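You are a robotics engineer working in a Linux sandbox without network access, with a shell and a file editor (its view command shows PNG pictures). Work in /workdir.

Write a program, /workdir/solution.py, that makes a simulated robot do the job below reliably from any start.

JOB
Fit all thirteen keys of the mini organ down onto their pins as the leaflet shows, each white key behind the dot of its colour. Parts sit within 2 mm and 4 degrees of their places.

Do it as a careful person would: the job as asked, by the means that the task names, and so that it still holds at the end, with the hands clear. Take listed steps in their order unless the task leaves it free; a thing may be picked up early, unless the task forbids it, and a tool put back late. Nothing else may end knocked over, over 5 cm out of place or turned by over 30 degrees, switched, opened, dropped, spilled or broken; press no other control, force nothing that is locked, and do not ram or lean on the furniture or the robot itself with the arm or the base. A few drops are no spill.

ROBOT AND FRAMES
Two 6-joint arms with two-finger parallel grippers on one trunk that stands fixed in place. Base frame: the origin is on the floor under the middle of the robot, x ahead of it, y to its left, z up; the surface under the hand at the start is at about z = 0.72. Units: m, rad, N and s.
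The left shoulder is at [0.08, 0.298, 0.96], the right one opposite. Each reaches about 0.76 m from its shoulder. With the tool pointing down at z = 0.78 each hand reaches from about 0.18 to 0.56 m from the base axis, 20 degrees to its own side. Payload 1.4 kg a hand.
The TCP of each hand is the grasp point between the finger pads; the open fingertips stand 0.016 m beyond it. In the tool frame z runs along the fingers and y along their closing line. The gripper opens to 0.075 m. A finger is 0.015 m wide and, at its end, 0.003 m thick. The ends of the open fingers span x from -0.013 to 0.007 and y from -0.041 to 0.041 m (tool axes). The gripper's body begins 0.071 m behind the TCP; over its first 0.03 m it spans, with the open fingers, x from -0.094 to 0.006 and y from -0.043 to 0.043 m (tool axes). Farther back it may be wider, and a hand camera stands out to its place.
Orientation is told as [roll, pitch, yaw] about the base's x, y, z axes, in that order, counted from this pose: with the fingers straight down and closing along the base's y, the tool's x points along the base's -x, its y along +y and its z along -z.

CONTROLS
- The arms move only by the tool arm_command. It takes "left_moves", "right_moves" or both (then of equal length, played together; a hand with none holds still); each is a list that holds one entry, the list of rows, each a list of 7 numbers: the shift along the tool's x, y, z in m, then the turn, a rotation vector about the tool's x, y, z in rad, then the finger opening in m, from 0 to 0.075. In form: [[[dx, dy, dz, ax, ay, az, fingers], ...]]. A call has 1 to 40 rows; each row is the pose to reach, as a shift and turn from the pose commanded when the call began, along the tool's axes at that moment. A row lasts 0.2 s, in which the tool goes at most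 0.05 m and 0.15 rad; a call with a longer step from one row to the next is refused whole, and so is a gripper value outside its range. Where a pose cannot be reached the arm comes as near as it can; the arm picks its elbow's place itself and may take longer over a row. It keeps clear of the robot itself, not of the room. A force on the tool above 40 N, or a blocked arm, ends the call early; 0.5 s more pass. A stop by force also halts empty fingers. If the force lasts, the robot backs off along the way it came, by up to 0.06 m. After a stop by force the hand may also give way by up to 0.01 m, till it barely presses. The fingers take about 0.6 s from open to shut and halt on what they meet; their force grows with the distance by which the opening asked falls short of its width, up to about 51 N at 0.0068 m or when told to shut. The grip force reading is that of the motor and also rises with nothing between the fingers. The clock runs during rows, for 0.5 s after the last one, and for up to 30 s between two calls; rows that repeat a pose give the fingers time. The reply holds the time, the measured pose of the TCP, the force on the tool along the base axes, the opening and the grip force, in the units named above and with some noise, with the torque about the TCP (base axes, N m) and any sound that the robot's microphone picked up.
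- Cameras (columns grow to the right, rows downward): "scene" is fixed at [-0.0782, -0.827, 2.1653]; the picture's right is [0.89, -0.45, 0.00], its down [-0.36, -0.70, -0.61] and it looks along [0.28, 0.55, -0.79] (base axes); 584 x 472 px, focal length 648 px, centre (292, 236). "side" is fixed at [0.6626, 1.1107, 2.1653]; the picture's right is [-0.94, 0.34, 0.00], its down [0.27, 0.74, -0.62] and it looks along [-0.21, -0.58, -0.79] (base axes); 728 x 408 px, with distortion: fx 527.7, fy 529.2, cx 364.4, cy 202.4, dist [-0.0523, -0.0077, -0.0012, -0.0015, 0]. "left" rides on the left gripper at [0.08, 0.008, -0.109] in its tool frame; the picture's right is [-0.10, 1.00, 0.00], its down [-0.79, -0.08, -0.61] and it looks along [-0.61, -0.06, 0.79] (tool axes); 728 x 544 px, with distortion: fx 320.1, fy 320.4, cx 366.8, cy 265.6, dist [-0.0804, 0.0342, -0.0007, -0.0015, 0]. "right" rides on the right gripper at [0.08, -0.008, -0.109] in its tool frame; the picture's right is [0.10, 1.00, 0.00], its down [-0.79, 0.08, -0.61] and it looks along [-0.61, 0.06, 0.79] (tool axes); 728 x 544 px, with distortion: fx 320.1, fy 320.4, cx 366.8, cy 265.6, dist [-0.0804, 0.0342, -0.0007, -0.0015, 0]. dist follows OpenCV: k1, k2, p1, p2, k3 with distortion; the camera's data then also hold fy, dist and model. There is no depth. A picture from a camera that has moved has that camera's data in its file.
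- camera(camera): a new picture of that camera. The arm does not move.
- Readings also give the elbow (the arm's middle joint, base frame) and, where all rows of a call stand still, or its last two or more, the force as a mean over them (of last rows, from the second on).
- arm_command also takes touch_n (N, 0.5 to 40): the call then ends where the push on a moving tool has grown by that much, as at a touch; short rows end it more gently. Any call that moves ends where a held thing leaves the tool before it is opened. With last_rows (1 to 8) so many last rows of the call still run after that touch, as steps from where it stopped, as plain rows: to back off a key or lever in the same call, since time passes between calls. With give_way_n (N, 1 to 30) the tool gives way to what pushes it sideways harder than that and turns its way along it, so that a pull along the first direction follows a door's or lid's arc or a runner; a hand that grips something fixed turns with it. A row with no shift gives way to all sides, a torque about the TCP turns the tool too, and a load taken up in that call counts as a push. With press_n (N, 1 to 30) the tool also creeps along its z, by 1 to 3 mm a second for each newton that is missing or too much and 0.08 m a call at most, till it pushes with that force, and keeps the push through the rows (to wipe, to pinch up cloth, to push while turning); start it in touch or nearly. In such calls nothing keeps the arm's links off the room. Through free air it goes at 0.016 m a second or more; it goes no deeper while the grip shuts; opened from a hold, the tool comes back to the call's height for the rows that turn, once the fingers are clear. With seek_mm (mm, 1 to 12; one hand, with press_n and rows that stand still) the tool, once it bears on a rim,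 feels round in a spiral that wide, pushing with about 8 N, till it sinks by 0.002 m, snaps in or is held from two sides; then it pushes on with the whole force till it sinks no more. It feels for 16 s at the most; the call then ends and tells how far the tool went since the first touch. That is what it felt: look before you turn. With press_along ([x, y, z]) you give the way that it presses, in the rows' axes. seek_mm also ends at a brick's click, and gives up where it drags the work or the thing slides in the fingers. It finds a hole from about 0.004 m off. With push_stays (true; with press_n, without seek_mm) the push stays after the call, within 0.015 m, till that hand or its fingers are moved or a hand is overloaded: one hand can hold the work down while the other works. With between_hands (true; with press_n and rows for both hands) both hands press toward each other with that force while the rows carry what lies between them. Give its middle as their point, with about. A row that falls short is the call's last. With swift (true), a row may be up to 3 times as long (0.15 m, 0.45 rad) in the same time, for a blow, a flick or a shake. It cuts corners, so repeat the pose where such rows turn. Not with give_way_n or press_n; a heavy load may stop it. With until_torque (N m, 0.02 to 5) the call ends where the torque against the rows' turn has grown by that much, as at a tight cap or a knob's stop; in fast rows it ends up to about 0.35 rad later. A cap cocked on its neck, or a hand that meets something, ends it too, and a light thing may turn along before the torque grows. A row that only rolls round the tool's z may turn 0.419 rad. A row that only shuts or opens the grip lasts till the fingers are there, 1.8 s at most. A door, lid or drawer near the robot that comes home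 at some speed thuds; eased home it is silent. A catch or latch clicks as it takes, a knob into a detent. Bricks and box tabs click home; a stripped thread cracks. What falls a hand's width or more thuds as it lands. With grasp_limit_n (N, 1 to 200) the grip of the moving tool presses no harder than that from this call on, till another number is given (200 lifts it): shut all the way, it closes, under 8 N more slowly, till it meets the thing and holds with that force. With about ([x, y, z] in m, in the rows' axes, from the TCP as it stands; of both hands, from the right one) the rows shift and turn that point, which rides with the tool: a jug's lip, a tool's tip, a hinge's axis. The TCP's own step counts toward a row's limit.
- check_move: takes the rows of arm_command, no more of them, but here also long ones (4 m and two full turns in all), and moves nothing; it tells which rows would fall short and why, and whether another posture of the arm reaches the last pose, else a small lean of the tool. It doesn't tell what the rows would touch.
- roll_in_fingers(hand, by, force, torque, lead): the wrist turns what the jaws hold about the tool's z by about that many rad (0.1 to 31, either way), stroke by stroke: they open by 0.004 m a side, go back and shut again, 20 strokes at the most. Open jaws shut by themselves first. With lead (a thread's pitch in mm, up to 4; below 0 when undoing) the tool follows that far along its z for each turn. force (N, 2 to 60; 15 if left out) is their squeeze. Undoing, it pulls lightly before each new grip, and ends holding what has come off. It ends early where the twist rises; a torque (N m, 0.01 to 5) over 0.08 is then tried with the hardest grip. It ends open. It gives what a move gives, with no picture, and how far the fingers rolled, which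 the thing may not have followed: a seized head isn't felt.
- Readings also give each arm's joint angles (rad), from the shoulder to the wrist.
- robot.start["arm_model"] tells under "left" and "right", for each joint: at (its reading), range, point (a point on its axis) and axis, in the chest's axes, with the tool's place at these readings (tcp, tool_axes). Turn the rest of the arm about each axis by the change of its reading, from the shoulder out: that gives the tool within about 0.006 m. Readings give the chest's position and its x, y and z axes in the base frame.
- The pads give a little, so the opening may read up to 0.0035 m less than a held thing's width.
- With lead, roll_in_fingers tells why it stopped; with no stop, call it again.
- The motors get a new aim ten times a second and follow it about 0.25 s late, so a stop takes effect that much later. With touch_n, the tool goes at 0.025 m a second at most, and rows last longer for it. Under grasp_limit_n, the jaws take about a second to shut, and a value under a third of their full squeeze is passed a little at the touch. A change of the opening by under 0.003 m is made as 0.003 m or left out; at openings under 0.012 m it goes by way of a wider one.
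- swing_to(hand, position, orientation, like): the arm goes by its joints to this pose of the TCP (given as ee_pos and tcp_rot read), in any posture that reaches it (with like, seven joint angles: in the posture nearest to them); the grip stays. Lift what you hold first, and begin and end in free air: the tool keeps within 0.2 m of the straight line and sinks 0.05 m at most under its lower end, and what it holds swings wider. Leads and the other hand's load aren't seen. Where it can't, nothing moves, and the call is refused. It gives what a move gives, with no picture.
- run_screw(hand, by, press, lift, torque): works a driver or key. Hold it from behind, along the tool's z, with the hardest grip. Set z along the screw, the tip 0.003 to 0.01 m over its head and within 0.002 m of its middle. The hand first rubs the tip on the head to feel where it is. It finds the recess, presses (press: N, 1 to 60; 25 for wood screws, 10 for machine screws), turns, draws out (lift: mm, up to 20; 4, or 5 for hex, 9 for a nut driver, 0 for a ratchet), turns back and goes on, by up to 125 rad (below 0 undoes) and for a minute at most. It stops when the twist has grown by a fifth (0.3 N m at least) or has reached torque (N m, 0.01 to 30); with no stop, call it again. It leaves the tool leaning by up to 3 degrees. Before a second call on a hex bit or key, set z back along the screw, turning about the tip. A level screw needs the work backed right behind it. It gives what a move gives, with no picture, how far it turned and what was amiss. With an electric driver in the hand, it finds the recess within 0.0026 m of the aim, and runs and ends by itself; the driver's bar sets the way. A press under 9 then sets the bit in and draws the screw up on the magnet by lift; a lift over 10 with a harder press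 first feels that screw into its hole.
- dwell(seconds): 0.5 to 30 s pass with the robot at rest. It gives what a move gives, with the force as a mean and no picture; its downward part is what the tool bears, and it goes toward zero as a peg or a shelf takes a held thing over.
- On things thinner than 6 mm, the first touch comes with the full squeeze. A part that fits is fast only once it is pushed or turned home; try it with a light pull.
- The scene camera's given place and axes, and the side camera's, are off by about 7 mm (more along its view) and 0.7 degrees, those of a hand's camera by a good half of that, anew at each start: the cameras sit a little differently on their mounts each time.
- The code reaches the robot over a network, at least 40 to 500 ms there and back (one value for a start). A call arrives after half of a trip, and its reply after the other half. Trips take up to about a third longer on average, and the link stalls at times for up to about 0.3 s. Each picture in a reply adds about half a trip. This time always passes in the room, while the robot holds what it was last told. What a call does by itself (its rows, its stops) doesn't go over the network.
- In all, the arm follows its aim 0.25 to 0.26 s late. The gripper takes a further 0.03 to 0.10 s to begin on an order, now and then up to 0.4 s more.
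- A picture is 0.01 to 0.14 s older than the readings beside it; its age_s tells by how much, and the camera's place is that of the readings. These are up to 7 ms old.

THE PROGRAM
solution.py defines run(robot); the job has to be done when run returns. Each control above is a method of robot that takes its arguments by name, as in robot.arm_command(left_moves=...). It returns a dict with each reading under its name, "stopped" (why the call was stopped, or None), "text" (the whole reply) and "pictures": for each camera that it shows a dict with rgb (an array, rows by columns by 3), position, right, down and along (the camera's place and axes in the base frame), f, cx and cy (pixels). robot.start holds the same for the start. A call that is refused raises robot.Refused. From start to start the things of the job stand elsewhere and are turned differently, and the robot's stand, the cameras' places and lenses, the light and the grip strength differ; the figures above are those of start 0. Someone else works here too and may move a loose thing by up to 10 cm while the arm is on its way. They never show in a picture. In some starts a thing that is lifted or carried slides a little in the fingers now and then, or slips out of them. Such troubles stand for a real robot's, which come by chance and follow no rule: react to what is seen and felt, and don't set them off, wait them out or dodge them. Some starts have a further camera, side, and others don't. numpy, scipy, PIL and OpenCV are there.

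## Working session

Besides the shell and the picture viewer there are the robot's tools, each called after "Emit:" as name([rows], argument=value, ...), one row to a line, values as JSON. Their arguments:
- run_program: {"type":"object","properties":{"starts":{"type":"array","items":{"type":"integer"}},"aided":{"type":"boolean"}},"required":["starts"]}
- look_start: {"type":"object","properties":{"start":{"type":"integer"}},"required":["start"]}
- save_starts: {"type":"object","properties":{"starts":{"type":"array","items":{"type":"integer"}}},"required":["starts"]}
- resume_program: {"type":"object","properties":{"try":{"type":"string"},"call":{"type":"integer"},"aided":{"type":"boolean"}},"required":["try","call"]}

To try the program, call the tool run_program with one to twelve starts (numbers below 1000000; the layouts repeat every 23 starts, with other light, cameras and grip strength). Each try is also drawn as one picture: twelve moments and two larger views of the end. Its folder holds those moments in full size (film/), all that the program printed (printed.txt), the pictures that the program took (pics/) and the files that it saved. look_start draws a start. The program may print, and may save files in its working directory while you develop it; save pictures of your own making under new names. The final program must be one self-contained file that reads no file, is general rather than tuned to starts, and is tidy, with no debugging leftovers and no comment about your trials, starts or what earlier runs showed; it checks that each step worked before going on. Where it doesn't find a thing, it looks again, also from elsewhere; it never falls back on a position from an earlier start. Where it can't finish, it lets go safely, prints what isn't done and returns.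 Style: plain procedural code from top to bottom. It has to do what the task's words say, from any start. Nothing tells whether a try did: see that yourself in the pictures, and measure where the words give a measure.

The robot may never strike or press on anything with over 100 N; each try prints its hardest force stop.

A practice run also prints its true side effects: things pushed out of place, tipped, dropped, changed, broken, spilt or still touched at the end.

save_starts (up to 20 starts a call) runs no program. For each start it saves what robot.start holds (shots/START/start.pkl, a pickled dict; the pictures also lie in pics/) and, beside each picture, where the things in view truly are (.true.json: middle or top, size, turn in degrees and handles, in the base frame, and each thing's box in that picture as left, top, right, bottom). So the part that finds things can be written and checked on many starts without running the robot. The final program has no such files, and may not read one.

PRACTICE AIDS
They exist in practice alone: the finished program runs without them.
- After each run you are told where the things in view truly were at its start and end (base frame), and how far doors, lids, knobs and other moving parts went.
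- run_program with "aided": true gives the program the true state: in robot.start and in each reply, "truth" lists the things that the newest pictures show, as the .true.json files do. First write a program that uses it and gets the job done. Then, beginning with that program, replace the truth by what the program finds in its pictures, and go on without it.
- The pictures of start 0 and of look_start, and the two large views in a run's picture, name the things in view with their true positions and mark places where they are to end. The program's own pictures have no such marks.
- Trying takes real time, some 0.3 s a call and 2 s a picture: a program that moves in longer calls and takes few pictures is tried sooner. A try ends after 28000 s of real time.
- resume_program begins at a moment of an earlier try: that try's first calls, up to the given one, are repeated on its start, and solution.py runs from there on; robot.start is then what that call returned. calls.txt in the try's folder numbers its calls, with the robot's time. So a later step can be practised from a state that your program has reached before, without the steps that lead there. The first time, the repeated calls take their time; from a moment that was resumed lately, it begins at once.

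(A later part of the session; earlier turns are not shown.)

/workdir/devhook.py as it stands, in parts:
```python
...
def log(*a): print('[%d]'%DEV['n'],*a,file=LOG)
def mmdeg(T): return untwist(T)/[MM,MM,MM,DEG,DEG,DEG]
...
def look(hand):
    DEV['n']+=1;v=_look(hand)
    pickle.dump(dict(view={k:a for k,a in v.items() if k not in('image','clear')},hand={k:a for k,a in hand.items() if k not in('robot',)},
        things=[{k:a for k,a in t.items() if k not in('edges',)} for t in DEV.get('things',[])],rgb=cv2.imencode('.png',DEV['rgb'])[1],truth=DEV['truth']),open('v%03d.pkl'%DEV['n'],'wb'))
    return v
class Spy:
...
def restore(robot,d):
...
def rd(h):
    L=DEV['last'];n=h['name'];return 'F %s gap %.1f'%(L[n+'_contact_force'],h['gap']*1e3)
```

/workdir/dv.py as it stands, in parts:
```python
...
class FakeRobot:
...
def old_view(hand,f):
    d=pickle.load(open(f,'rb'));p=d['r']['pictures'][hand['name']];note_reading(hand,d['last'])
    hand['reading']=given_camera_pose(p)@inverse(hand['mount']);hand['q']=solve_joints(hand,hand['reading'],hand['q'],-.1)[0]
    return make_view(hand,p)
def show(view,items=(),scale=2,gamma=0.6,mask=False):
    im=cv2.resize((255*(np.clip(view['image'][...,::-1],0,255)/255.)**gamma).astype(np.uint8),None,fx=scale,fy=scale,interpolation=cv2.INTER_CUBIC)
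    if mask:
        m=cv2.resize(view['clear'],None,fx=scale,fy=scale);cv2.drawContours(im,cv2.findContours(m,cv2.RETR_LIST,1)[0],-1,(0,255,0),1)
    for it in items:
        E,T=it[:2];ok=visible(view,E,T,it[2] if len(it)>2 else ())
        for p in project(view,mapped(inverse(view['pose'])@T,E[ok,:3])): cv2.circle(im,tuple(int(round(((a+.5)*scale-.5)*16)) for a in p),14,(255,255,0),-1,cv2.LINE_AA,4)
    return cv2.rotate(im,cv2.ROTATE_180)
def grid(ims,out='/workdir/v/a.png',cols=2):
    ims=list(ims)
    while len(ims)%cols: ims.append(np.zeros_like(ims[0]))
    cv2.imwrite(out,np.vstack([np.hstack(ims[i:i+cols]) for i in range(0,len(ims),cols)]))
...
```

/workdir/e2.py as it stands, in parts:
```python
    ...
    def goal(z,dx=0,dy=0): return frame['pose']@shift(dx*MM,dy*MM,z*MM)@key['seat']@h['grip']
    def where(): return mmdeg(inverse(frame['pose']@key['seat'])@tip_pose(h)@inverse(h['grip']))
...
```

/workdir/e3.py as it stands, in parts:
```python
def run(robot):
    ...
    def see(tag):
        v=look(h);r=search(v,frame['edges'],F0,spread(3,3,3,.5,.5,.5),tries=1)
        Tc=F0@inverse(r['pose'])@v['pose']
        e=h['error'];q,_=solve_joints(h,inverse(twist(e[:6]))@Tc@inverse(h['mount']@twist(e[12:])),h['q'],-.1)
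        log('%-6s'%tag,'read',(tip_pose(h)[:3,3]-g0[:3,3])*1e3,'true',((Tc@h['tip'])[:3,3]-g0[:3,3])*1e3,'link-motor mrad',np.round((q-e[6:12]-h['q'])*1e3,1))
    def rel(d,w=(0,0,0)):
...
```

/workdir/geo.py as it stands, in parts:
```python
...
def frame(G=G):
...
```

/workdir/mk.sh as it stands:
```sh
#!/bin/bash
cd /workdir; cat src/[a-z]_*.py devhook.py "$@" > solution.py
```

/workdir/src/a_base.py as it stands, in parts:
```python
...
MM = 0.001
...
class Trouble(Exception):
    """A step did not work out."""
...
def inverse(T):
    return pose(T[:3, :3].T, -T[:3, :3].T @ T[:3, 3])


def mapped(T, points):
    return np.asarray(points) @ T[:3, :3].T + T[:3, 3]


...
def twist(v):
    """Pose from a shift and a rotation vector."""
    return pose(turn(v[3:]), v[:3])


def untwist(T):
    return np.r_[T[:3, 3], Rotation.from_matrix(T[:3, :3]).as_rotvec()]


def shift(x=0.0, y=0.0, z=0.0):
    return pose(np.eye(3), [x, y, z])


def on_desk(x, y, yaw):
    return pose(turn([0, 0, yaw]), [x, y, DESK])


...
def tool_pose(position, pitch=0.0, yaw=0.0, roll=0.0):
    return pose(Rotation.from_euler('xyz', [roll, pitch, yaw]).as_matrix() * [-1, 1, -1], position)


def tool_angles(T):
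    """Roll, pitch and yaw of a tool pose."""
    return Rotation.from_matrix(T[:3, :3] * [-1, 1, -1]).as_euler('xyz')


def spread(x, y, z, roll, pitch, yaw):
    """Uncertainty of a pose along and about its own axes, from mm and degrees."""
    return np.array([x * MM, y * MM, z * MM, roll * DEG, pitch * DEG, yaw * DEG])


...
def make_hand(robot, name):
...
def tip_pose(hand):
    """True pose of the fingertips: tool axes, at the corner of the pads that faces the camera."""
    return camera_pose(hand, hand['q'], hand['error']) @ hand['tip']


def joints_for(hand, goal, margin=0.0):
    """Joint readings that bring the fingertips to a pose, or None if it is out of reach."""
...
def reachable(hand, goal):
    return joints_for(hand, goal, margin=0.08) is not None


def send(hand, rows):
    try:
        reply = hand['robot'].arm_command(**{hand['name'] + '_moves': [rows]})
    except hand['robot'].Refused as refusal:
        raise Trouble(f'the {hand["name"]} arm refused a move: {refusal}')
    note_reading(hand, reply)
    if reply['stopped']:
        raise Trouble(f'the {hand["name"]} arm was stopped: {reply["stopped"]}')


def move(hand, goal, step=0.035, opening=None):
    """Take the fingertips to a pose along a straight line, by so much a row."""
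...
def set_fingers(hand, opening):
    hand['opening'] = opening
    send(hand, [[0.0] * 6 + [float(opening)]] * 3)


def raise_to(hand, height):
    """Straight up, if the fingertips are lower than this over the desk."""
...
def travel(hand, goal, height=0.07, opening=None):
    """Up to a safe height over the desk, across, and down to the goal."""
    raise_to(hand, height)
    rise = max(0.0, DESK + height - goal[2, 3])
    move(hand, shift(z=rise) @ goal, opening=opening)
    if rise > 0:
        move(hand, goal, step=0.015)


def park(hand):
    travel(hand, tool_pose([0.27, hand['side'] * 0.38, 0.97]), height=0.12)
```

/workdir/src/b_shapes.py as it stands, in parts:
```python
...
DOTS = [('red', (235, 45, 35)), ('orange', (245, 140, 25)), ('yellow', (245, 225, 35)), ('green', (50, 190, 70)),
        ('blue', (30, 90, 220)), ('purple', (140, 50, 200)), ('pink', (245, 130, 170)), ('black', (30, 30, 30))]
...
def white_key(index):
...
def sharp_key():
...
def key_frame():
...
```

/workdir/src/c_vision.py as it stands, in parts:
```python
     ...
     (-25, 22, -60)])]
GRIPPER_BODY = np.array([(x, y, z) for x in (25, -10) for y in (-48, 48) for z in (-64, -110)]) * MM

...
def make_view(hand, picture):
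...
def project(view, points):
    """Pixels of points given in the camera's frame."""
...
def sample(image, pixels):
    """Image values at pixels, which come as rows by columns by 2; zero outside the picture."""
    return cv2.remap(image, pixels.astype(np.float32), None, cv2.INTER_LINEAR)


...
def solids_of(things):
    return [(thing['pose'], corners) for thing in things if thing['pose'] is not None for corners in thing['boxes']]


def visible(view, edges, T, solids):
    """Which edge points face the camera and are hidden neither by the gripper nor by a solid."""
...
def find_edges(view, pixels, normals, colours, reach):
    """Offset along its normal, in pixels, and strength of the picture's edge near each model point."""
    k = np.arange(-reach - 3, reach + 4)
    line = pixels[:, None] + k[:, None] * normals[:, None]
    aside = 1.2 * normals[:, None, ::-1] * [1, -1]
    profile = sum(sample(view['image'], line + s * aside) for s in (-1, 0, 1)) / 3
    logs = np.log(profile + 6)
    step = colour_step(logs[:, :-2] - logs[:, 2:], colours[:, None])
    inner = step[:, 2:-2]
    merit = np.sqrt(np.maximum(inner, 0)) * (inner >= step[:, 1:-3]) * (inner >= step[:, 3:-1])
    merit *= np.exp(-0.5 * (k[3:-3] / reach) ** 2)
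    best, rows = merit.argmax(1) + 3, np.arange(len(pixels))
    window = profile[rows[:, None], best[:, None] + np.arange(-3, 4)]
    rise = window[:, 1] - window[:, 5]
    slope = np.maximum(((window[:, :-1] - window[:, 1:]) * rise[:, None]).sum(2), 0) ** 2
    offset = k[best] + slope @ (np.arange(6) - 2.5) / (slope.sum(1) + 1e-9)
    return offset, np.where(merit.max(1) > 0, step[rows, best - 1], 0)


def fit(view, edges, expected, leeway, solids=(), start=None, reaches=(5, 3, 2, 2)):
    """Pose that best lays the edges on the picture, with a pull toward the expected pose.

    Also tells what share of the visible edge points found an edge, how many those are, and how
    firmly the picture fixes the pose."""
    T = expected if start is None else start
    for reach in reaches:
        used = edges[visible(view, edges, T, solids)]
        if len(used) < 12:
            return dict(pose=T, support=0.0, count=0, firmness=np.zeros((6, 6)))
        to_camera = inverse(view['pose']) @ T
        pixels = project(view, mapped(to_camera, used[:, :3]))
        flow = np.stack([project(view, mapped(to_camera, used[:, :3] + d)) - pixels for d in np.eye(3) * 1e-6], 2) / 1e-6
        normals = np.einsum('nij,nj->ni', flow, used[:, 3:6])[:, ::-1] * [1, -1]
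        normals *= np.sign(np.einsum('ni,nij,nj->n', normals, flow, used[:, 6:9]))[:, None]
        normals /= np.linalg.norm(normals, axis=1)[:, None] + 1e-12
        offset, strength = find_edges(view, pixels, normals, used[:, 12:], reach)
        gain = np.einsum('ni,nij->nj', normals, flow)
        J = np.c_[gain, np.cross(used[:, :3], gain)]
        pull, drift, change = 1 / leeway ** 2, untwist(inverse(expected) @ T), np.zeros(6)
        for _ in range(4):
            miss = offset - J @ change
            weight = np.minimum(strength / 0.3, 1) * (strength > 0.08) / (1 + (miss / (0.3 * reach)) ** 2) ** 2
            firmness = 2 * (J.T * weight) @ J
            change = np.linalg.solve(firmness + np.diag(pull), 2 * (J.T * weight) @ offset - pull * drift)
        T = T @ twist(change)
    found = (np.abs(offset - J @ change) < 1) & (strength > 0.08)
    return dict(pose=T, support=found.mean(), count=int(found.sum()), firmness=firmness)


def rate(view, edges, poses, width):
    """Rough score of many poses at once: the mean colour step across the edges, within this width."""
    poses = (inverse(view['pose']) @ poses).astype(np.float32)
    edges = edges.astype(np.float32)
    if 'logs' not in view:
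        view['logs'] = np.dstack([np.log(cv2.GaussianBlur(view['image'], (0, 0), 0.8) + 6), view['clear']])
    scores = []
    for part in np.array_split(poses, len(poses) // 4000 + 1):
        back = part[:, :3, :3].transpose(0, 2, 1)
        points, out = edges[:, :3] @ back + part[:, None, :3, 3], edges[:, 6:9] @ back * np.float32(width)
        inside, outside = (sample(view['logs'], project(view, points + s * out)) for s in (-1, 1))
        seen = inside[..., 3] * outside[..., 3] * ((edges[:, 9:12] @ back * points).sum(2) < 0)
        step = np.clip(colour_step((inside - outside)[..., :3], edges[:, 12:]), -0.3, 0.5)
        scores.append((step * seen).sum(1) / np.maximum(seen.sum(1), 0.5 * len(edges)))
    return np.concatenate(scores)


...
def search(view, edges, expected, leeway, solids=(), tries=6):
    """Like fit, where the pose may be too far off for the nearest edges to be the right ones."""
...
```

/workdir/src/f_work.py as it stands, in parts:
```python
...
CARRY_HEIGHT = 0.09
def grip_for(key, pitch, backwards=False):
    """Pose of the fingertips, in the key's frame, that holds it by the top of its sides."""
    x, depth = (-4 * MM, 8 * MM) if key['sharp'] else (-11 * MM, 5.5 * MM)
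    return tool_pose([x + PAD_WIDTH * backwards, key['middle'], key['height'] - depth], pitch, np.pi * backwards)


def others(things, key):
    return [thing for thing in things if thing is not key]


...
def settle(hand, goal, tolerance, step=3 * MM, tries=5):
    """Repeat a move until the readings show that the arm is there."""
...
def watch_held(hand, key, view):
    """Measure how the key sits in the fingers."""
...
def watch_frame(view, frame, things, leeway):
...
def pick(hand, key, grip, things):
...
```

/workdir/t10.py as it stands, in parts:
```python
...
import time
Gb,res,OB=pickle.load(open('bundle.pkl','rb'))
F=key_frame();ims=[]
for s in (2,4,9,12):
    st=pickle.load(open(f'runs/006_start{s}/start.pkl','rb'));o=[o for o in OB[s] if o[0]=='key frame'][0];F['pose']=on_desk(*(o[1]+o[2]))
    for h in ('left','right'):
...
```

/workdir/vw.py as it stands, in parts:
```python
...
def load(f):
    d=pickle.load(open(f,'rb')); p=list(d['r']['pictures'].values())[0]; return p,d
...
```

```bash
cd /workdir && cat runs/012_start*/log.txt | sed 's/link-motor mrad//'
```

```text
[1] 0      read [-1.26  0.07  0.67] true [-0.46  0.11  0.7 ]  [-0.4  4.6 -8.9  5.2  1.4 -0. ]
[2] y+1    read [-0.79  0.2   0.72] true [-0.22 -0.04  0.72]  [ 0.6  4.7 -9.   5.5  2.2  1. ]
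[3] y+1    read [-0.83  0.29  0.27] true [-0.24 -0.03  0.23]  [  0.8   5.8 -11.    7.    2.4   1.3]
[4] y+1    read [-2.21  1.6  -1.24] true [-1.78  0.89 -1.37]  [  1.3   5.5 -10.    5.7   1.3   0.6]
[5] y+1    read [-1.81  2.24 -1.34] true [-1.78  0.9  -1.4 ]  [  3.    5.5 -10.3   6.2   1.7   1. ]
[6] y+1    read [-1.48  3.55 -2.38] true [-2.07  1.91 -2.4 ]  [ 4.5  4.6 -8.9  6.4  2.6  1.8]
[7] y+1    read [-2.51  4.99 -3.7 ] true [-2.92  3.05 -3.61]  [  4.5   5.8 -11.5   7.7   1.2   1.1]
[8] y+1    read [-2.97  7.97 -4.76] true [-3.23  6.01 -4.63]  [  4.6   6.3 -12.7   8.4   2.    1.5]
[9] y-1    read [-2.96  7.98 -4.75] true [-3.22  6.1  -4.64]  [  4.3   5.2 -10.6   6.7   1.5   1. ]
[10] y-1    read [-2.33  6.48 -3.63] true [-2.27  5.57 -3.67]  [ 2.1  4.8 -9.1  5.9  1.2  0.2]
[11] y-1    read [-0.25  4.09 -0.91] true [ 0.4   3.95 -0.92]  [ -0.2   5.4 -10.2   6.5   0.5   0.2]
[12] y-1    read [-0.34  1.83  0.62] true [0.54 1.94 0.74]  [ -0.4   5.2 -10.5   6.7   2.    0.6]
[13] y-1    read [ 0.16 -0.69  0.65] true [ 0.89 -0.47  0.74]  [-0.5  3.6 -7.4  4.6  1.9  0.1]
[14] y-1    read [ 0.15 -1.92  0.73] true [ 0.92 -1.76  0.62]  [-0.5  4.1 -7.5  4.2  1.7  0.3]
[15] y-1    read [-0.33 -3.5   0.78] true [ 0.5  -3.13  0.48]  [-1.1  4.9 -8.1  4.6  1.2  0.2]
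[16] y+1    read [-0.22 -2.9   0.39] true [ 0.34 -3.05  0.35]  [-0.2  4.4 -8.2  4.8  0.  -0.7]
[17] y+1    read [-1.05 -1.99 -0.62] true [-0.74 -2.47 -0.64]  [  1.2   5.7 -10.9   7.3   1.8   0.6]
[18] y+1    read [-3.16  0.45 -2.9 ] true [-2.97 -1.04 -3.1 ]  [  3.    8.  -14.5   8.6   1.    0.4]
[19] y+1    read [-3.48  0.97 -3.49] true [-3.44 -0.74 -3.72]  [  4.    9.5 -17.3  11.1   2.6   1.6]
[20] y+1    read [-3.4   2.36 -4.46] true [-3.65  0.98 -4.57]  [ 3.   5.  -9.1  5.7  0.4 -0.2]
[21] y+1    read [-4.25  5.37 -3.96] true [-4.47  3.47 -4.17]  [  4.3   6.7 -12.1   7.3   1.7   1.8]
[22] y+1    read [-3.15  6.76 -4.05] true [-3.61  5.   -4.12]  [ 4.2  4.7 -8.7  5.5  1.   0.4]
[23] x+1    read [-2.29  7.16 -3.65] true [-2.64  5.45 -3.66]  [  4.1   5.7 -10.9   7.3   1.5   0.8]
[24] x+1    read [2.48 5.7  0.3 ] true [2.   3.9  0.27]  [ 4.3  4.4 -8.3  5.3  1.4  1.3]
[25] x+1    read [4.51 5.52 1.37] true [4.06 3.82 1.31]  [ 4.4  4.7 -9.   5.9  2.4  2. ]
[26] x+1    read [6.85 5.53 1.08] true [6.23 3.69 1.04]  [ 4.7  4.3 -8.3  5.6  2.3  2.4]
[27] x-1    read [5.66 5.86 0.38] true [5.35 4.25 0.24]  [  4.1   6.7 -12.3   8.3   2.6   2.1]
[28] x-1    read [ 3.63  6.77 -1.45] true [ 3.31  5.49 -1.62]  [  3.5   6.  -10.8   7.6   2.2   1.4]
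[29] x-1    read [ 1.04  7.72 -3.86] true [ 1.22  6.75 -3.93]  [  2.4   6.3 -11.8   7.7   2.    0.8]
[30] x-1    read [-1.34  8.43 -3.39] true [-0.88  7.93 -3.43]  [  1.1   6.3 -11.9   7.9   1.8   1.2]
[31] z+1    read [-2.7   8.92 -0.25] true [-2.04  8.6  -0.4 ]  [  0.2   6.  -10.7   6.3   0.8   0.1]
[32] z+1    read [-3.07  9.05  1.62] true [-2.6   8.88  1.77]  [ 0.4  4.4 -9.   6.3  1.7  0.7]
[33] z+1    read [-2.93  9.07  4.36] true [-2.38  8.7   4.38]  [  0.8   5.5 -10.5   6.7   2.    0.7]
[34] z-1    read [-2.24  9.14  4.41] true [-1.93  8.49  4.46]  [ 1.   3.3 -6.6  3.5  0.2 -0.5]
[35] z-1    read [-1.    8.51  3.56] true [-0.5   7.63  3.56]  [  1.6   6.3 -12.    7.2   1.4   1.1]
[36] z-1    read [-0.11  7.99  2.28] true [0.16 7.28 2.63]  [  1.5   5.  -10.9   7.9   1.3   0.9]
[37] w+1    read [-0.15  8.03  2.27] true [0.1  7.03 2.4 ]  [  2.1   5.  -10.2   6.4   1.4   0.6]
[38] w+1    read [-0.76  8.31 -0.37] true [-0.81  6.95 -0.22]  [  3.5   6.3 -12.7   8.9   2.6   0.8]
[39] w-1    read [-0.61  9.15 -0.49] true [-0.77  7.76 -0.38]  [  3.8   5.4 -10.9   7.7   3.    1.6]
[40] w-1    read [-0.66  9.34  0.24] true [-0.25  8.76  0.2 ]  [ 1.5  4.6 -8.8  5.3  2.3  1.3]
[41] wait   read [-0.62  9.32  0.26] true [-0.14  8.68  0.24]  [ 1.5  5.  -9.6  5.7  2.4  1.2]
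[42] wait   read [-0.49  9.29  0.28] true [-0.07  8.63  0.2 ]  [ 1.4  3.4 -6.3  2.8  1.6  0.5]
```

```bash
cd /workdir
cat >> src/f_work.py <<'E'


def lower_onto_pins(hand, key, frame, things):
    """Lower the held key by small steps, steering by the camera, until both pins are well inside it."""
    travel(hand, frame['pose'] @ shift(z=38 * MM) @ key['seat'] @ hand['grip'], height=CARRY_HEIGHT)
    lean, stuck, last_height, asked = 0.0, 0, None, 0.0
    for _ in range(45):
        view = look(hand)
        watch_held(hand, key, view)
        watch_frame(view, frame, things, spread(2, 2.5, 1.5, 0.3, 0.3, 0.4))
        offset = inverse(frame['pose'] @ key['seat']) @ key['pose']
        holes = mapped(offset, key['pins']) - key['pins']
        height, aside = holes[:, 2].mean(), np.abs(holes[:, :2] - [-0.7 * MM, 0]).max()
        if last_height is not None:
            lean = max(0.0, lean + asked - (last_height - height))
        log('    key at', mmdeg(offset), 'lean %.1f' % (lean * 1e3), rd(hand))
        if holes[:, 2].max() < 10 * MM:
            return
        stuck = stuck + 1 if lean > 3 * MM else 0
        if stuck > 4:
            asked, stuck = -(lean + 7 * MM), 0
        elif height > 28 * MM:
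            asked = height - 25 * MM
        elif height > 21.5 * MM and aside > 1.5 * MM and lean < 2 * MM:
            asked = 0.5 * MM
        else:
            asked = np.clip(5 * MM - lean, 0, 3 * MM)
        last_height = height
        move(hand, frame['pose'] @ shift(-0.7 * MM, 0, height - asked) @ key['seat'] @ hand['grip'], step=1.5 * MM)
    raise Trouble(f'the {key["name"]} does not go onto its pins')
E
cat > e4.py <<'E'
def run(robot):
    robot=Spy(robot);hands,frame,keys=restore(robot,'/workdir/runs/010_start1');things=[frame]+keys
    for i,key in enumerate(keys[:4]):
        log('=====',key['name'])
        plan=[(h,grip_for(key,p)) for p in np.arange(0,-.8,-.05) for h in hands if all(reachable(h,shift(z=dz)@T@grip_for(key,p)) for T in (key['pose'],frame['pose']@key['seat']) for dz in (0,.07))]
        h,grip=plan[0];log(h['name'],tool_angles(grip))
        if i and h is not last: park(last)
        last=h
        pick(h,key,grip,things)
        lower_onto_pins(h,key,frame,things)
        move(h,shift(z=-4*MM)@tip_pose(h),step=.002)
        set_fingers(h,key['width']+6*MM);h['key']=None
        def see(tag):
            v=look(h);watch_frame(v,frame,things,spread(2,2.5,1.5,.3,.3,.4));E=frame['pose']@key['seat']
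            r=search(v,key['edges'],E,spread(1.5,1,3,1,1,1),solids_of(others(things,key)),tries=2);key['pose']=r['pose']
            log(tag,'%.2f %d'%(r['support'],r['count']),mmdeg(inverse(E)@r['pose']),[ (t['centre'],t['foot_top_z']) for t in (DEV['truth'] or []) if t['name']==key['name']])
        top=frame['pose']@key['seat']@tool_pose([-2*MM,key['middle'],key['height']],tool_angles(grip)[1])
        move(h,shift(z=.03)@top,step=.01);see('released')
        set_fingers(h,0.0)
        settle(h,shift(z=.008)@frame['pose']@key['seat']@tool_pose([-2*MM,key['middle'],key['height']],tool_angles(grip)[1]),1.5*MM)
        for k in range(7):
            R=h['reading'][:3,:3].T;send(h,[[*map(float,R@[0,0,-.0025*j]),0,0,0,0.0] for j in (1,2)])
            log('   press',mmdeg(inverse(frame['pose']@key['seat'])@tip_pose(h))[:3],rd(h))
        raise_to(h,.075);see('pressed');key['seated']=True
    log('calls',DEV['calls'],time.time()-DEV['t0'])
E
./mk.sh e4.py
```

```text
(no output)
```

Emit:
resume_program(try="runs/010_start1", call=69, aided=true)

```text
start 1: the program crashed; ended at 265 s after 94 calls; force stops 0; side effects: none; picture: runs/013_start1/film.png
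truly, at the start (base frame, m): red-dot key middle [0.305, 0.306, 0.73], turned -87.0 degrees; orange-dot key middle [0.504, -0.108, 0.73], turned -92.0 degrees; yellow-dot key middle [0.483, 0.213, 0.73], turned -102.0 degrees; green-dot key middle [0.287, -0.226, 0.73], turned -101.0 degrees; blue-dot key middle [0.34, -0.137, 0.73], turned -87.0 degrees; purple-dot key middle [0.511, 0.306, 0.73], turned -59.0 degrees; pink-dot key middle [0.482, -0.213, 0.73], turned -107.0 degrees; black-dot key middle [0.316, 0.219, 0.73], turned -107.0 degrees; sharp key middle [0.264, 0.136, 0.736], turned -89.0 degrees; sharp key middle [0.287, 0.105, 0.736], turned -90.0 degrees; sharp key middle [0.278, 0.054, 0.736], turned -83.0 degrees; sharp key middle [0.289, 0.011, 0.736], turned -92.0 degrees; sharp key middle [0.313, -0.068, 0.736], turned 36.0 degrees; key frame middle [0.472, 0.05, 0.736], turned -90.0 degrees; leaflet middle [0.704, -0.013, 0.853], turned -92.0 degrees; album tin middle [0.298, 0.455, 0.728], turned -6.0 degrees
truly, at the end (base frame, m): red-dot key middle [0.456, 0.132, 0.746], turned -90.0 degrees; orange-dot key middle [0.456, 0.109, 0.746], turned -90.0 degrees; yellow-dot key middle [0.483, 0.213, 0.73], turned -102.0 degrees; green-dot key middle [0.287, -0.226, 0.73], turned -101.0 degrees; blue-dot key middle [0.34, -0.137, 0.73], turned -87.0 degrees; purple-dot key middle [0.511, 0.306, 0.73], turned -59.0 degrees; pink-dot key middle [0.482, -0.213, 0.73], turned -107.0 degrees; black-dot key middle [0.316, 0.219, 0.73], turned -107.0 degrees; sharp key middle [0.264, 0.136, 0.736], turned -89.0 degrees; sharp key middle [0.287, 0.105, 0.736], turned -90.0 degrees; sharp key middle [0.278, 0.054, 0.736], turned -83.0 degrees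; sharp key middle [0.289, 0.011, 0.736], turned -92.0 degrees; sharp key middle [0.313, -0.068, 0.736], turned 36.0 degrees; key frame middle [0.472, 0.05, 0.736], turned -90.0 degrees; album tin middle [0.298, 0.455, 0.728], turned -6.0 degrees; leaflet middle [0.704, -0.013, 0.853], turned -92.0 degrees
truly, parts that move: brown mailer right inner wall turns from 90 (shut) to 0 (open) degrees: 0 at the start, 0 to 0 on the way, 0 at the end
Traceback (most recent call last):
  File "solution.py", line 801, in run
    if i and h is not last: park(last)
                            ~~~~^^^^^^
  File "solution.py", line 227, in park
    travel(hand, tool_pose([0.27, hand['side'] * 0.38, 0.97]), height=0.12)
    ~~~~~~^^^^^^^^^^^^^^^^^^^^^^^^^^^^^^^^^^^^^^^^^^^^^^^^^^^^^^^^^^^^^^^^^
  File "solution.py", line 219, in travel
    raise_to(hand, height)
    ~~~~~~~~^^^^^^^^^^^^^^
  File "solution.py", line 214, in raise_to
    move(hand, shift(z=rise) @ tip, step=0.02)
    ~~~~^^^^^^^^^^^^^^^^^^^^^^^^^^^^^^^^^^^^^^
  File "solution.py", line 188, in move
    raise Trouble(f'the {hand["name"]} arm cannot reach {np.round(goal[:3, 3], 3)}')
<run_path>.Trouble: the right arm cannot reach [0.47 0.1  0.84]
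```

```bash
cd /workdir && grep -v "\] held\|\] frame" runs/013_start*/log.txt | cut -c1-130
```

```text
[0] ===== red-dot key
[0] left [0. 0. 0.]
[1] resight red-dot key 0.91 90 [-3.84  3.2   3.7  -0.04 -0.09 -0.09]
[2] resight red-dot key 0.92 71 [-0.89  0.43 -0.85 -0.   -0.03  0.01]
[2] at grip [-1.12  0.5  -0.18  0.05  0.46  0.14]
[2] shut F [0.2, -1.2, 0.2] gap 11.6
[4]     key at [ 1.47 -3.93 40.29 -0.39 -0.36 -0.08] lean 0.0 F [-2.8, 1.9, 0.0] gap 11.6
[5]     key at [-1.96 -2.06 26.96 -0.07  0.12 -0.12] lean 1.9 F [0.8, 0.0, 0.5] gap 11.6
[6]     key at [-2.96 -0.6  25.75  0.07  0.29 -0.19] lean 1.2 F [-1.4, 0.1, 0.0] gap 11.6
[7]     key at [-1.12 -0.58 23.68 -0.13 -0.12 -0.1 ] lean 0.0 F [1.6, -0.6, -0.2] gap 11.6
[8]     key at [-0.03 -0.15 22.56 -0.14 -0.29 -0.05] lean 1.9 F [-0.6, 0.0, 0.6] gap 11.6
[9]     key at [-0.49  1.47 16.83  0.38  0.25  0.  ] lean 0.0 F [-1.3, -0.4, 0.1] gap 11.6
[10]     key at [ 0.39  1.11 14.39  0.36  0.26 -0.03] lean 0.6 F [-0.4, 0.2, 0.1] gap 11.6
[11]     key at [-1.06  0.13  8.43 -0.15  0.05  0.14] lean 0.0 F [-2.6, 0.5, 0.1] gap 11.6
[12] released 0.95 79 [-0.41  0.1   2.73 -0.12 -0.26  0.12] [([0.456, 0.132, 0.746], [0.736, 0.757])]
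[12]    press [-0.13  4.09 23.78] F [-0.3, 0.0, 0.5] gap 0.0
[12]    press [-0.61  4.46 21.16] F [-2.7, -0.2, 1.3] gap 0.0
[12]    press [-0.49  4.55 21.17] F [-0.3, 0.3, 4.0] gap 0.0
[12]    press [-0.56  4.34 20.98] F [-0.4, 0.3, 5.6] gap 0.0
[12]    press [-0.76  4.14 20.78] F [-1.5, 0.6, 7.7] gap 0.0
[12]    press [-0.76  4.34 20.68] F [0.6, -0.5, 9.8] gap 0.0
[12]    press [-0.55  4.62 20.59] F [-0.7, 0.0, 10.7] gap 0.0
[13] pressed 0.92 71 [-0.61  0.25  3.35 -0.14 -0.06  0.24] [([0.456, 0.132, 0.746], [0.736, 0.757])]
[13] ===== orange-dot key
[13] right [ 0.  -0.5  0. ]
[14] resight orange-dot key 0.99 107 [ 0.58 -0.17  0.11 -0.04 -0.21  0.49]
[15] resight orange-dot key 0.97 99 [-0.11 -0.42  0.11  0.01  0.   -0.06]
[15] at grip [ 1.27  0.36 -0.46  0.17 -0.18  0.08]
[15] shut F [-0.8, -0.1, 0.2] gap 13.0
[17]     key at [-2.31  3.87 39.11  0.02 -0.2   0.53] lean 0.0 F [-0.1, -0.8, 0.0] gap 13.0
[18]     key at [-0.81  0.15 25.66 -0.03  0.21  0.21] lean 0.6 F [0.0, 0.4, -0.4] gap 13.0
[19]     key at [-1.81 -0.99 20.78 -0.11  0.45  0.08] lean 0.0 F [-0.3, 1.0, -0.1] gap 13.0
[20]     key at [-0.31 -0.51 16.88  0.07  0.16 -0.06] lean 0.0 F [-1.7, -3.5, 0.2] gap 13.0
[21]     key at [ 0.23 -0.05 12.14  0.19  0.04  0.09] lean 0.0 F [-0.2, 0.4, -0.7] gap 13.0
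[22]     key at [ 0.62 -0.17 10.46  0.2  -0.03 -0.22] lean 1.3 F [-1.9, -1.4, 1.1] gap 13.0
[23]     key at [ 0.52  0.09  9.69  0.13 -0.11 -0.14] lean 3.6 F [0.2, 0.8, 0.9] gap 13.0
[24] released 0.95 107 [ 1.16  0.57 -0.76 -0.1  -0.44 -0.12] [([0.456, 0.109, 0.746], [0.736, 0.757])]
[24]    press [-2.97  0.06 24.74] F [-4.5, -4.7, 1.1] gap 0.0
[24]    press [-2.58  0.05 20.84] F [-1.5, -1.5, 1.2] gap 0.0
[24]    press [-2.41  0.24 21.09] F [-0.1, 1.8, 3.1] gap 0.0
[24]    press [-1.27  1.62 21.01] F [1.0, 2.4, 2.3] gap 0.0
[24]    press [-0.94  2.34 19.92] F [-4.2, -3.0, 3.7] gap 0.0
[24]    press [ 1.44  3.84 19.87] F [-2.1, -1.2, 5.6] gap 0.0
[24]    press [ 2.2   4.7  19.82] F [0.1, -0.1, 7.6] gap 0.0
[25] pressed 0.99 94 [ 0.91  0.27 -0.5  -0.28 -0.44 -0.  ] [([0.456, 0.109, 0.746], [0.736, 0.757])]
[25] ===== yellow-dot key
[25] left [0. 0. 0.]
```

```bash
cd /workdir
cat > t11.py <<'E'
from dv import *
Gb,res,OB=pickle.load(open('bundle.pkl','rb'))
R={}
for s in (2,4,9,12):
    st=pickle.load(open(f'runs/006_start{s}/start.pkl','rb'))
    for h in ('left','right'):
        hand=make_hand(FakeRobot(st),h);rows=[]
        for f in sorted(glob.glob(f'runs/006_start{s}/{h}_[fbw]*.pkl')):
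            if f not in res: continue
            v=old_view(hand,f);v['pose']=res[f]
            for o in OB[s]:
                if 'dot' not in o[0]: continue
                k=white_key([d[0] for d in DOTS].index(o[0][:-8]));T=on_desk(*(o[1]+o[2]));E=k['edges'];E=E[(np.abs(E[:,7])==1)&(E[:,14]==.7)]
                E=E[visible(v,E,T,())]
                if len(E)<10: continue
                tc=inverse(v['pose'])@T;P=mapped(tc,E[:,:3]);px=project(v,P);t=project(v,mapped(tc,E[:,:3]+1e-4*E[:,3:6]))-px;oo=project(v,mapped(tc,E[:,:3]+1e-4*E[:,6:9]))-px
                n=t[:,::-1]*[1,-1];n*=np.sign((n*oo).sum(1))[:,None];n/=np.linalg.norm(n,axis=1)[:,None]
                off,stg=find_edges(v,px,n,E[:,12:],2);ins=sample(v['image'],(px-3*n)[None])[0];out=sample(v['image'],(px+3*n)[None])[0]
                side=(E[:,6:9]@tc[:3,:3].T*P).sum(1)<0
                rows.append(np.c_[off,stg,ins[:,1],out[:,1],side,np.linalg.norm(P,axis=1)])
        a=np.vstack(rows);a=a[(a[:,1]>.1)&(np.abs(a[:,0])<1.5)&(a[:,5]<.3)]
        o=''
        for sd in (0,1):
            for lo,hi in ((0,150),(150,235),(235,250),(250,256)):
                m=(a[:,2]>lo)&(a[:,2]<=hi)&(a[:,4]==sd);o+=' %5.2f(%4d)'%(np.median(a[m,0]) if m.sum()>20 else np.nan,m.sum())
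            o+=' |'
        print(s,h[0],o)
E
python3 t11.py
```

```text
2 l    nan(   2)   nan(  17)   nan(   0)  0.21( 319) |   nan(   1)  0.02(  21)   nan(   0)  0.06( 395) |
2 r    nan(   3)  0.05(  85)   nan(  13)  0.27( 193) |   nan(   3) -0.02( 100)   nan(  14)  0.13( 139) |
4 l    nan(   1)  0.07(  48)   nan(   7)  0.29( 348) |   nan(   3)  0.08(  76)   nan(   7)  0.17( 339) |
4 r    nan(   1)  0.09( 243)  0.21(  38)  0.29(  90) |   nan(   3) -0.02( 234) -0.02(  46)  0.54(  79) |
9 l   0.15(  57)  0.22( 147)  0.18( 103)  0.19(  94) |  0.21(  67)  0.05( 138)  0.08(  75)  0.02( 102) |
9 r    nan(  12)  0.21( 127)  0.16( 254)  0.16(  23) | -0.04(  29)  0.50( 129)  0.31( 242)  0.49(  23) |
12 l    nan(   2)  0.07( 108)  0.12( 184)  0.25(  57) |   nan(   3) -0.01( 101) -0.00( 175)  0.05(  54) |
12 r    nan(   7) -0.04(  85)   nan(   4)  0.16( 221) |   nan(   8) -0.03(  83)   nan(   7)  0.02( 178) |
```

```bash
cd /workdir && cat >> dv.py <<'E'
def load(run,n):
    d=pickle.load(open(glob.glob(f'/workdir/runs/{run:03d}_*/v{n:03d}.pkl' if isinstance(run,int) else f'/workdir/runs/{run}/v{n:03d}.pkl')[0],'rb'))
    h=d['hand'];K=d['view']['lens'];rgb=cv2.imdecode(d['rgb'],1)
    v=make_view(h,dict(rgb=rgb,f=K[0,0],fy=K[1,1],cx=K[0,2]+.5,cy=K[1,2]+.5,dist=d['view']['distortion']))
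    th=[]
    for t in d['things']:
        m=key_frame() if t['name']=='key frame' else sharp_key() if t['name']=='sharp key' else white_key([x[0] for x in DOTS].index(t['name'][:-8]))
        th.append({**t,'edges':m['edges'],'boxes':m['boxes']})
    return v,h,th,d
E
python3 - <<'E'
from dv import *
ims=[]
for n in (13,25):
    v,h,th,d=load(13,n);F=th[0];k=th[1 if n<20 else 2]
    ims.append(show(v,[(F['edges'],F['pose'],solids_of(th[1:])),(k['edges'],F['pose']@k['seat'],solids_of([F]))],mask=True)[350:1088,400:1250])
grid(ims)
E
```

```text
(no output)
```

View /workdir/v/a.png

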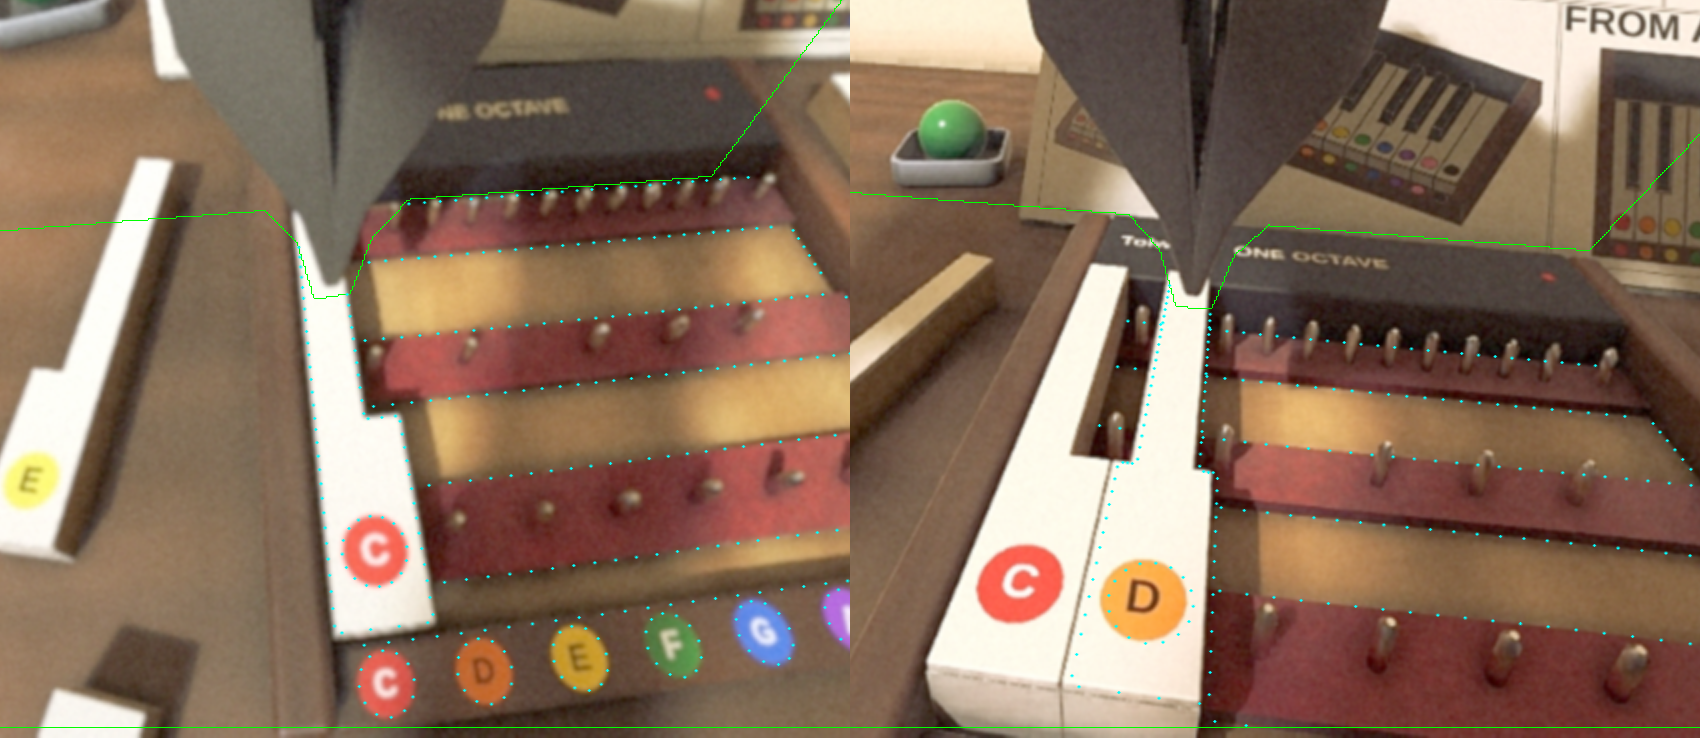

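```bash
cd /workdir && python3 - <<'E'
p='src/c_vision.py';s=open(p).read()
s=s.replace("for x in (25, -10) for y in (-48, 48) for z in (-64, -110)","for x in (8, -40) for y in (-52, 52) for z in (-76, -110)")
s=s.replace('''    """Offset along its normal, in pixels, and strength of the picture's edge near each model point."""''','''    """The picture's edge near each model point: its offset in pixels, its strength and its glare."""''')
s=s.replace("""    return offset, np.where(merit.max(1) > 0, step[rows, best - 1], 0)
""","""    glare = ((window[:, 0] / 255) ** 4 - (window[:, 6] / 255) ** 4).mean(1)
    return offset, np.where(merit.max(1) > 0, step[rows, best - 1], 0), glare
""")
i=s.index("        offset, strength = find_edges");j=s.index("def rate(")
s=s[:i]+'''        offset, strength, glare = find_edges(view, pixels, normals, used[:, 12:], reach)
        gain = np.einsum('ni,nij->nj', normals, flow)
        # The seventh unknown is how far overexposed white bleeds over its edges.
        J = np.c_[gain, np.cross(used[:, :3], gain), glare]
        pull, drift = 1 / np.r_[leeway, 0.4] ** 2, np.r_[untwist(inverse(expected) @ T), -0.25]
        change = np.r_[np.zeros(6), 0.25]
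        for _ in range(4):
            miss = offset - J @ change
            weight = 2 * np.minimum(strength / 0.3, 1) * (strength > 0.08) / (1 + (miss / (0.3 * reach)) ** 2) ** 2
            firmness = (J.T * weight) @ J
            change = np.linalg.solve(firmness + np.diag(pull), (J.T * weight) @ offset - pull * drift)
        T = T @ twist(change[:6])
    found = (np.abs(offset - J @ change) < 1) & (strength > 0.08)
    return dict(pose=T, support=found.mean(), count=int(found.sum()), firmness=firmness[:6, :6], bloom=change[6])


'''+s[j:]
open(p,'w').write(s)
p='src/a_base.py';s=open(p).read()
s=s.replace('''def send(hand, rows):''','''def within_reach(hand, goal):
    """The pose, drawn toward the shoulder as far as it takes for the arm to get there."""
    inward = (hand['pivots'][0] - goal[:3, 3]) * [1, 1, 0]
    for share in np.arange(0, 0.4, 0.015):
        if joints_for(hand, shift(*share * inward) @ goal, margin=0.02) is not None:
            return shift(*share * inward) @ goal
    return goal


def send(hand, rows):''')
s=s.replace("move(hand, shift(z=rise) @ tip, step=0.02)","move(hand, within_reach(hand, shift(z=rise) @ tip), step=0.02)")
s=s.replace("move(hand, shift(z=rise) @ goal, opening=opening)","move(hand, within_reach(hand, shift(z=rise) @ goal), opening=opening)")
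open(p,'w').write(s)
E
python3 - <<'E'
from dv import *
for n in (12,13,24,25):
    v,h,th,d=load(13,n);F=th[0];k=th[1 if n<20 else 2];k['pose']=None
    r=watch_frame if 0 else search(v,F['edges'],F['pose'],spread(2,2.5,1.5,.3,.3,.4),solids_of(th[1:2])+[(F['pose']@k['seat'],b) for b in k['boxes']])
    E=r['pose']@k['seat'];q=search(v,k['edges'],E,spread(1.5,1,3,1,1,1),solids_of([F]),tries=2)
    print(n,r['bloom'],q['support'],q['bloom'],mmdeg(inverse(E)@q['pose']),np.sqrt(np.diag(np.linalg.inv(q['firmness']+np.eye(6))))[:3]*1e3)
for n in range(3,12):
    v,h,th,d=load(13,n);k=th[1]
    if n==3: g=h['grip']
    E=v['pose']@h['tip']@inverse(g);q=search(v,k['edges'],E,spread(2,.7,1.5,.7,2,.7),tries=2)
    print(n,'%.2f %.2f'%(q['support'],q['bloom']),mmdeg(inverse(E)@q['pose']),np.sqrt(np.diag(np.linalg.inv(q['firmness']+np.eye(6))))[:3]*1e3)
ims=[]
for n in (8,20):
    v,h,th,d=load(13,n);k=h['key'];ims.append(show(v,[(k['edges'],v['pose']@h['tip']@inverse(h['grip']))],mask=True)[200:1088,350:1150])
grid(ims)
E
```

```text
12 0.5164410744684795 0.9583333333333334 0.47803361637980607 [-0.13  0.03  0.76 -0.14  0.13  0.22] [0.17 1.09 0.38]
13 0.5323260476633271 0.948051948051948 0.4463475871772319 [-0.3   0.11  1.69 -0.1   0.35  0.21] [0.76 2.44 1.58]
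24 0.20418505515859992 0.9380530973451328 -0.047580246564025035 [ 1.04  0.4  -0.56 -0.01 -0.42 -0.03] [0.36 0.32 0.3 ]
25 0.2388582029029974 0.9789473684210527 -0.11046119255210081 [ 0.77  0.43 -0.26 -0.3  -0.45 -0.  ] [0.49 0.36 0.37]
3 0.93 0.40 [ 1.65 -0.01 -1.34  0.09  0.18 -0.04] [0.19 0.91 0.37]
4 0.89 0.31 [ 1.42  0.17  0.11 -0.09 -0.01 -0.11] [0.2  1.78 1.36]
5 0.88 0.33 [ 1.22  0.12 -0.48 -0.07  0.72 -0.19] [0.18 1.04 0.39]
6 0.90 0.31 [ 1.21  0.12 -0.35 -0.08  0.64 -0.17] [0.18 1.06 0.39]
7 0.90 0.32 [ 1.21  0.11 -0.45 -0.08  0.69 -0.19] [0.18 1.03 0.39]
8 0.95 0.34 [ 1.27  0.05 -0.67 -0.04  0.55 -0.16] [0.17 0.96 0.36]
9 0.96 0.31 [ 1.33 -0.01 -1.16  0.05  0.63 -0.16] [0.17 0.89 0.47]
10 0.99 0.31 [ 1.34 -0.04 -1.22  0.05  0.65 -0.16] [0.17 0.82 0.36]
11 0.97 0.31 [ 1.46 -0.02 -1.07  0.08  0.38 -0.11] [0.16 0.85 0.34]
```

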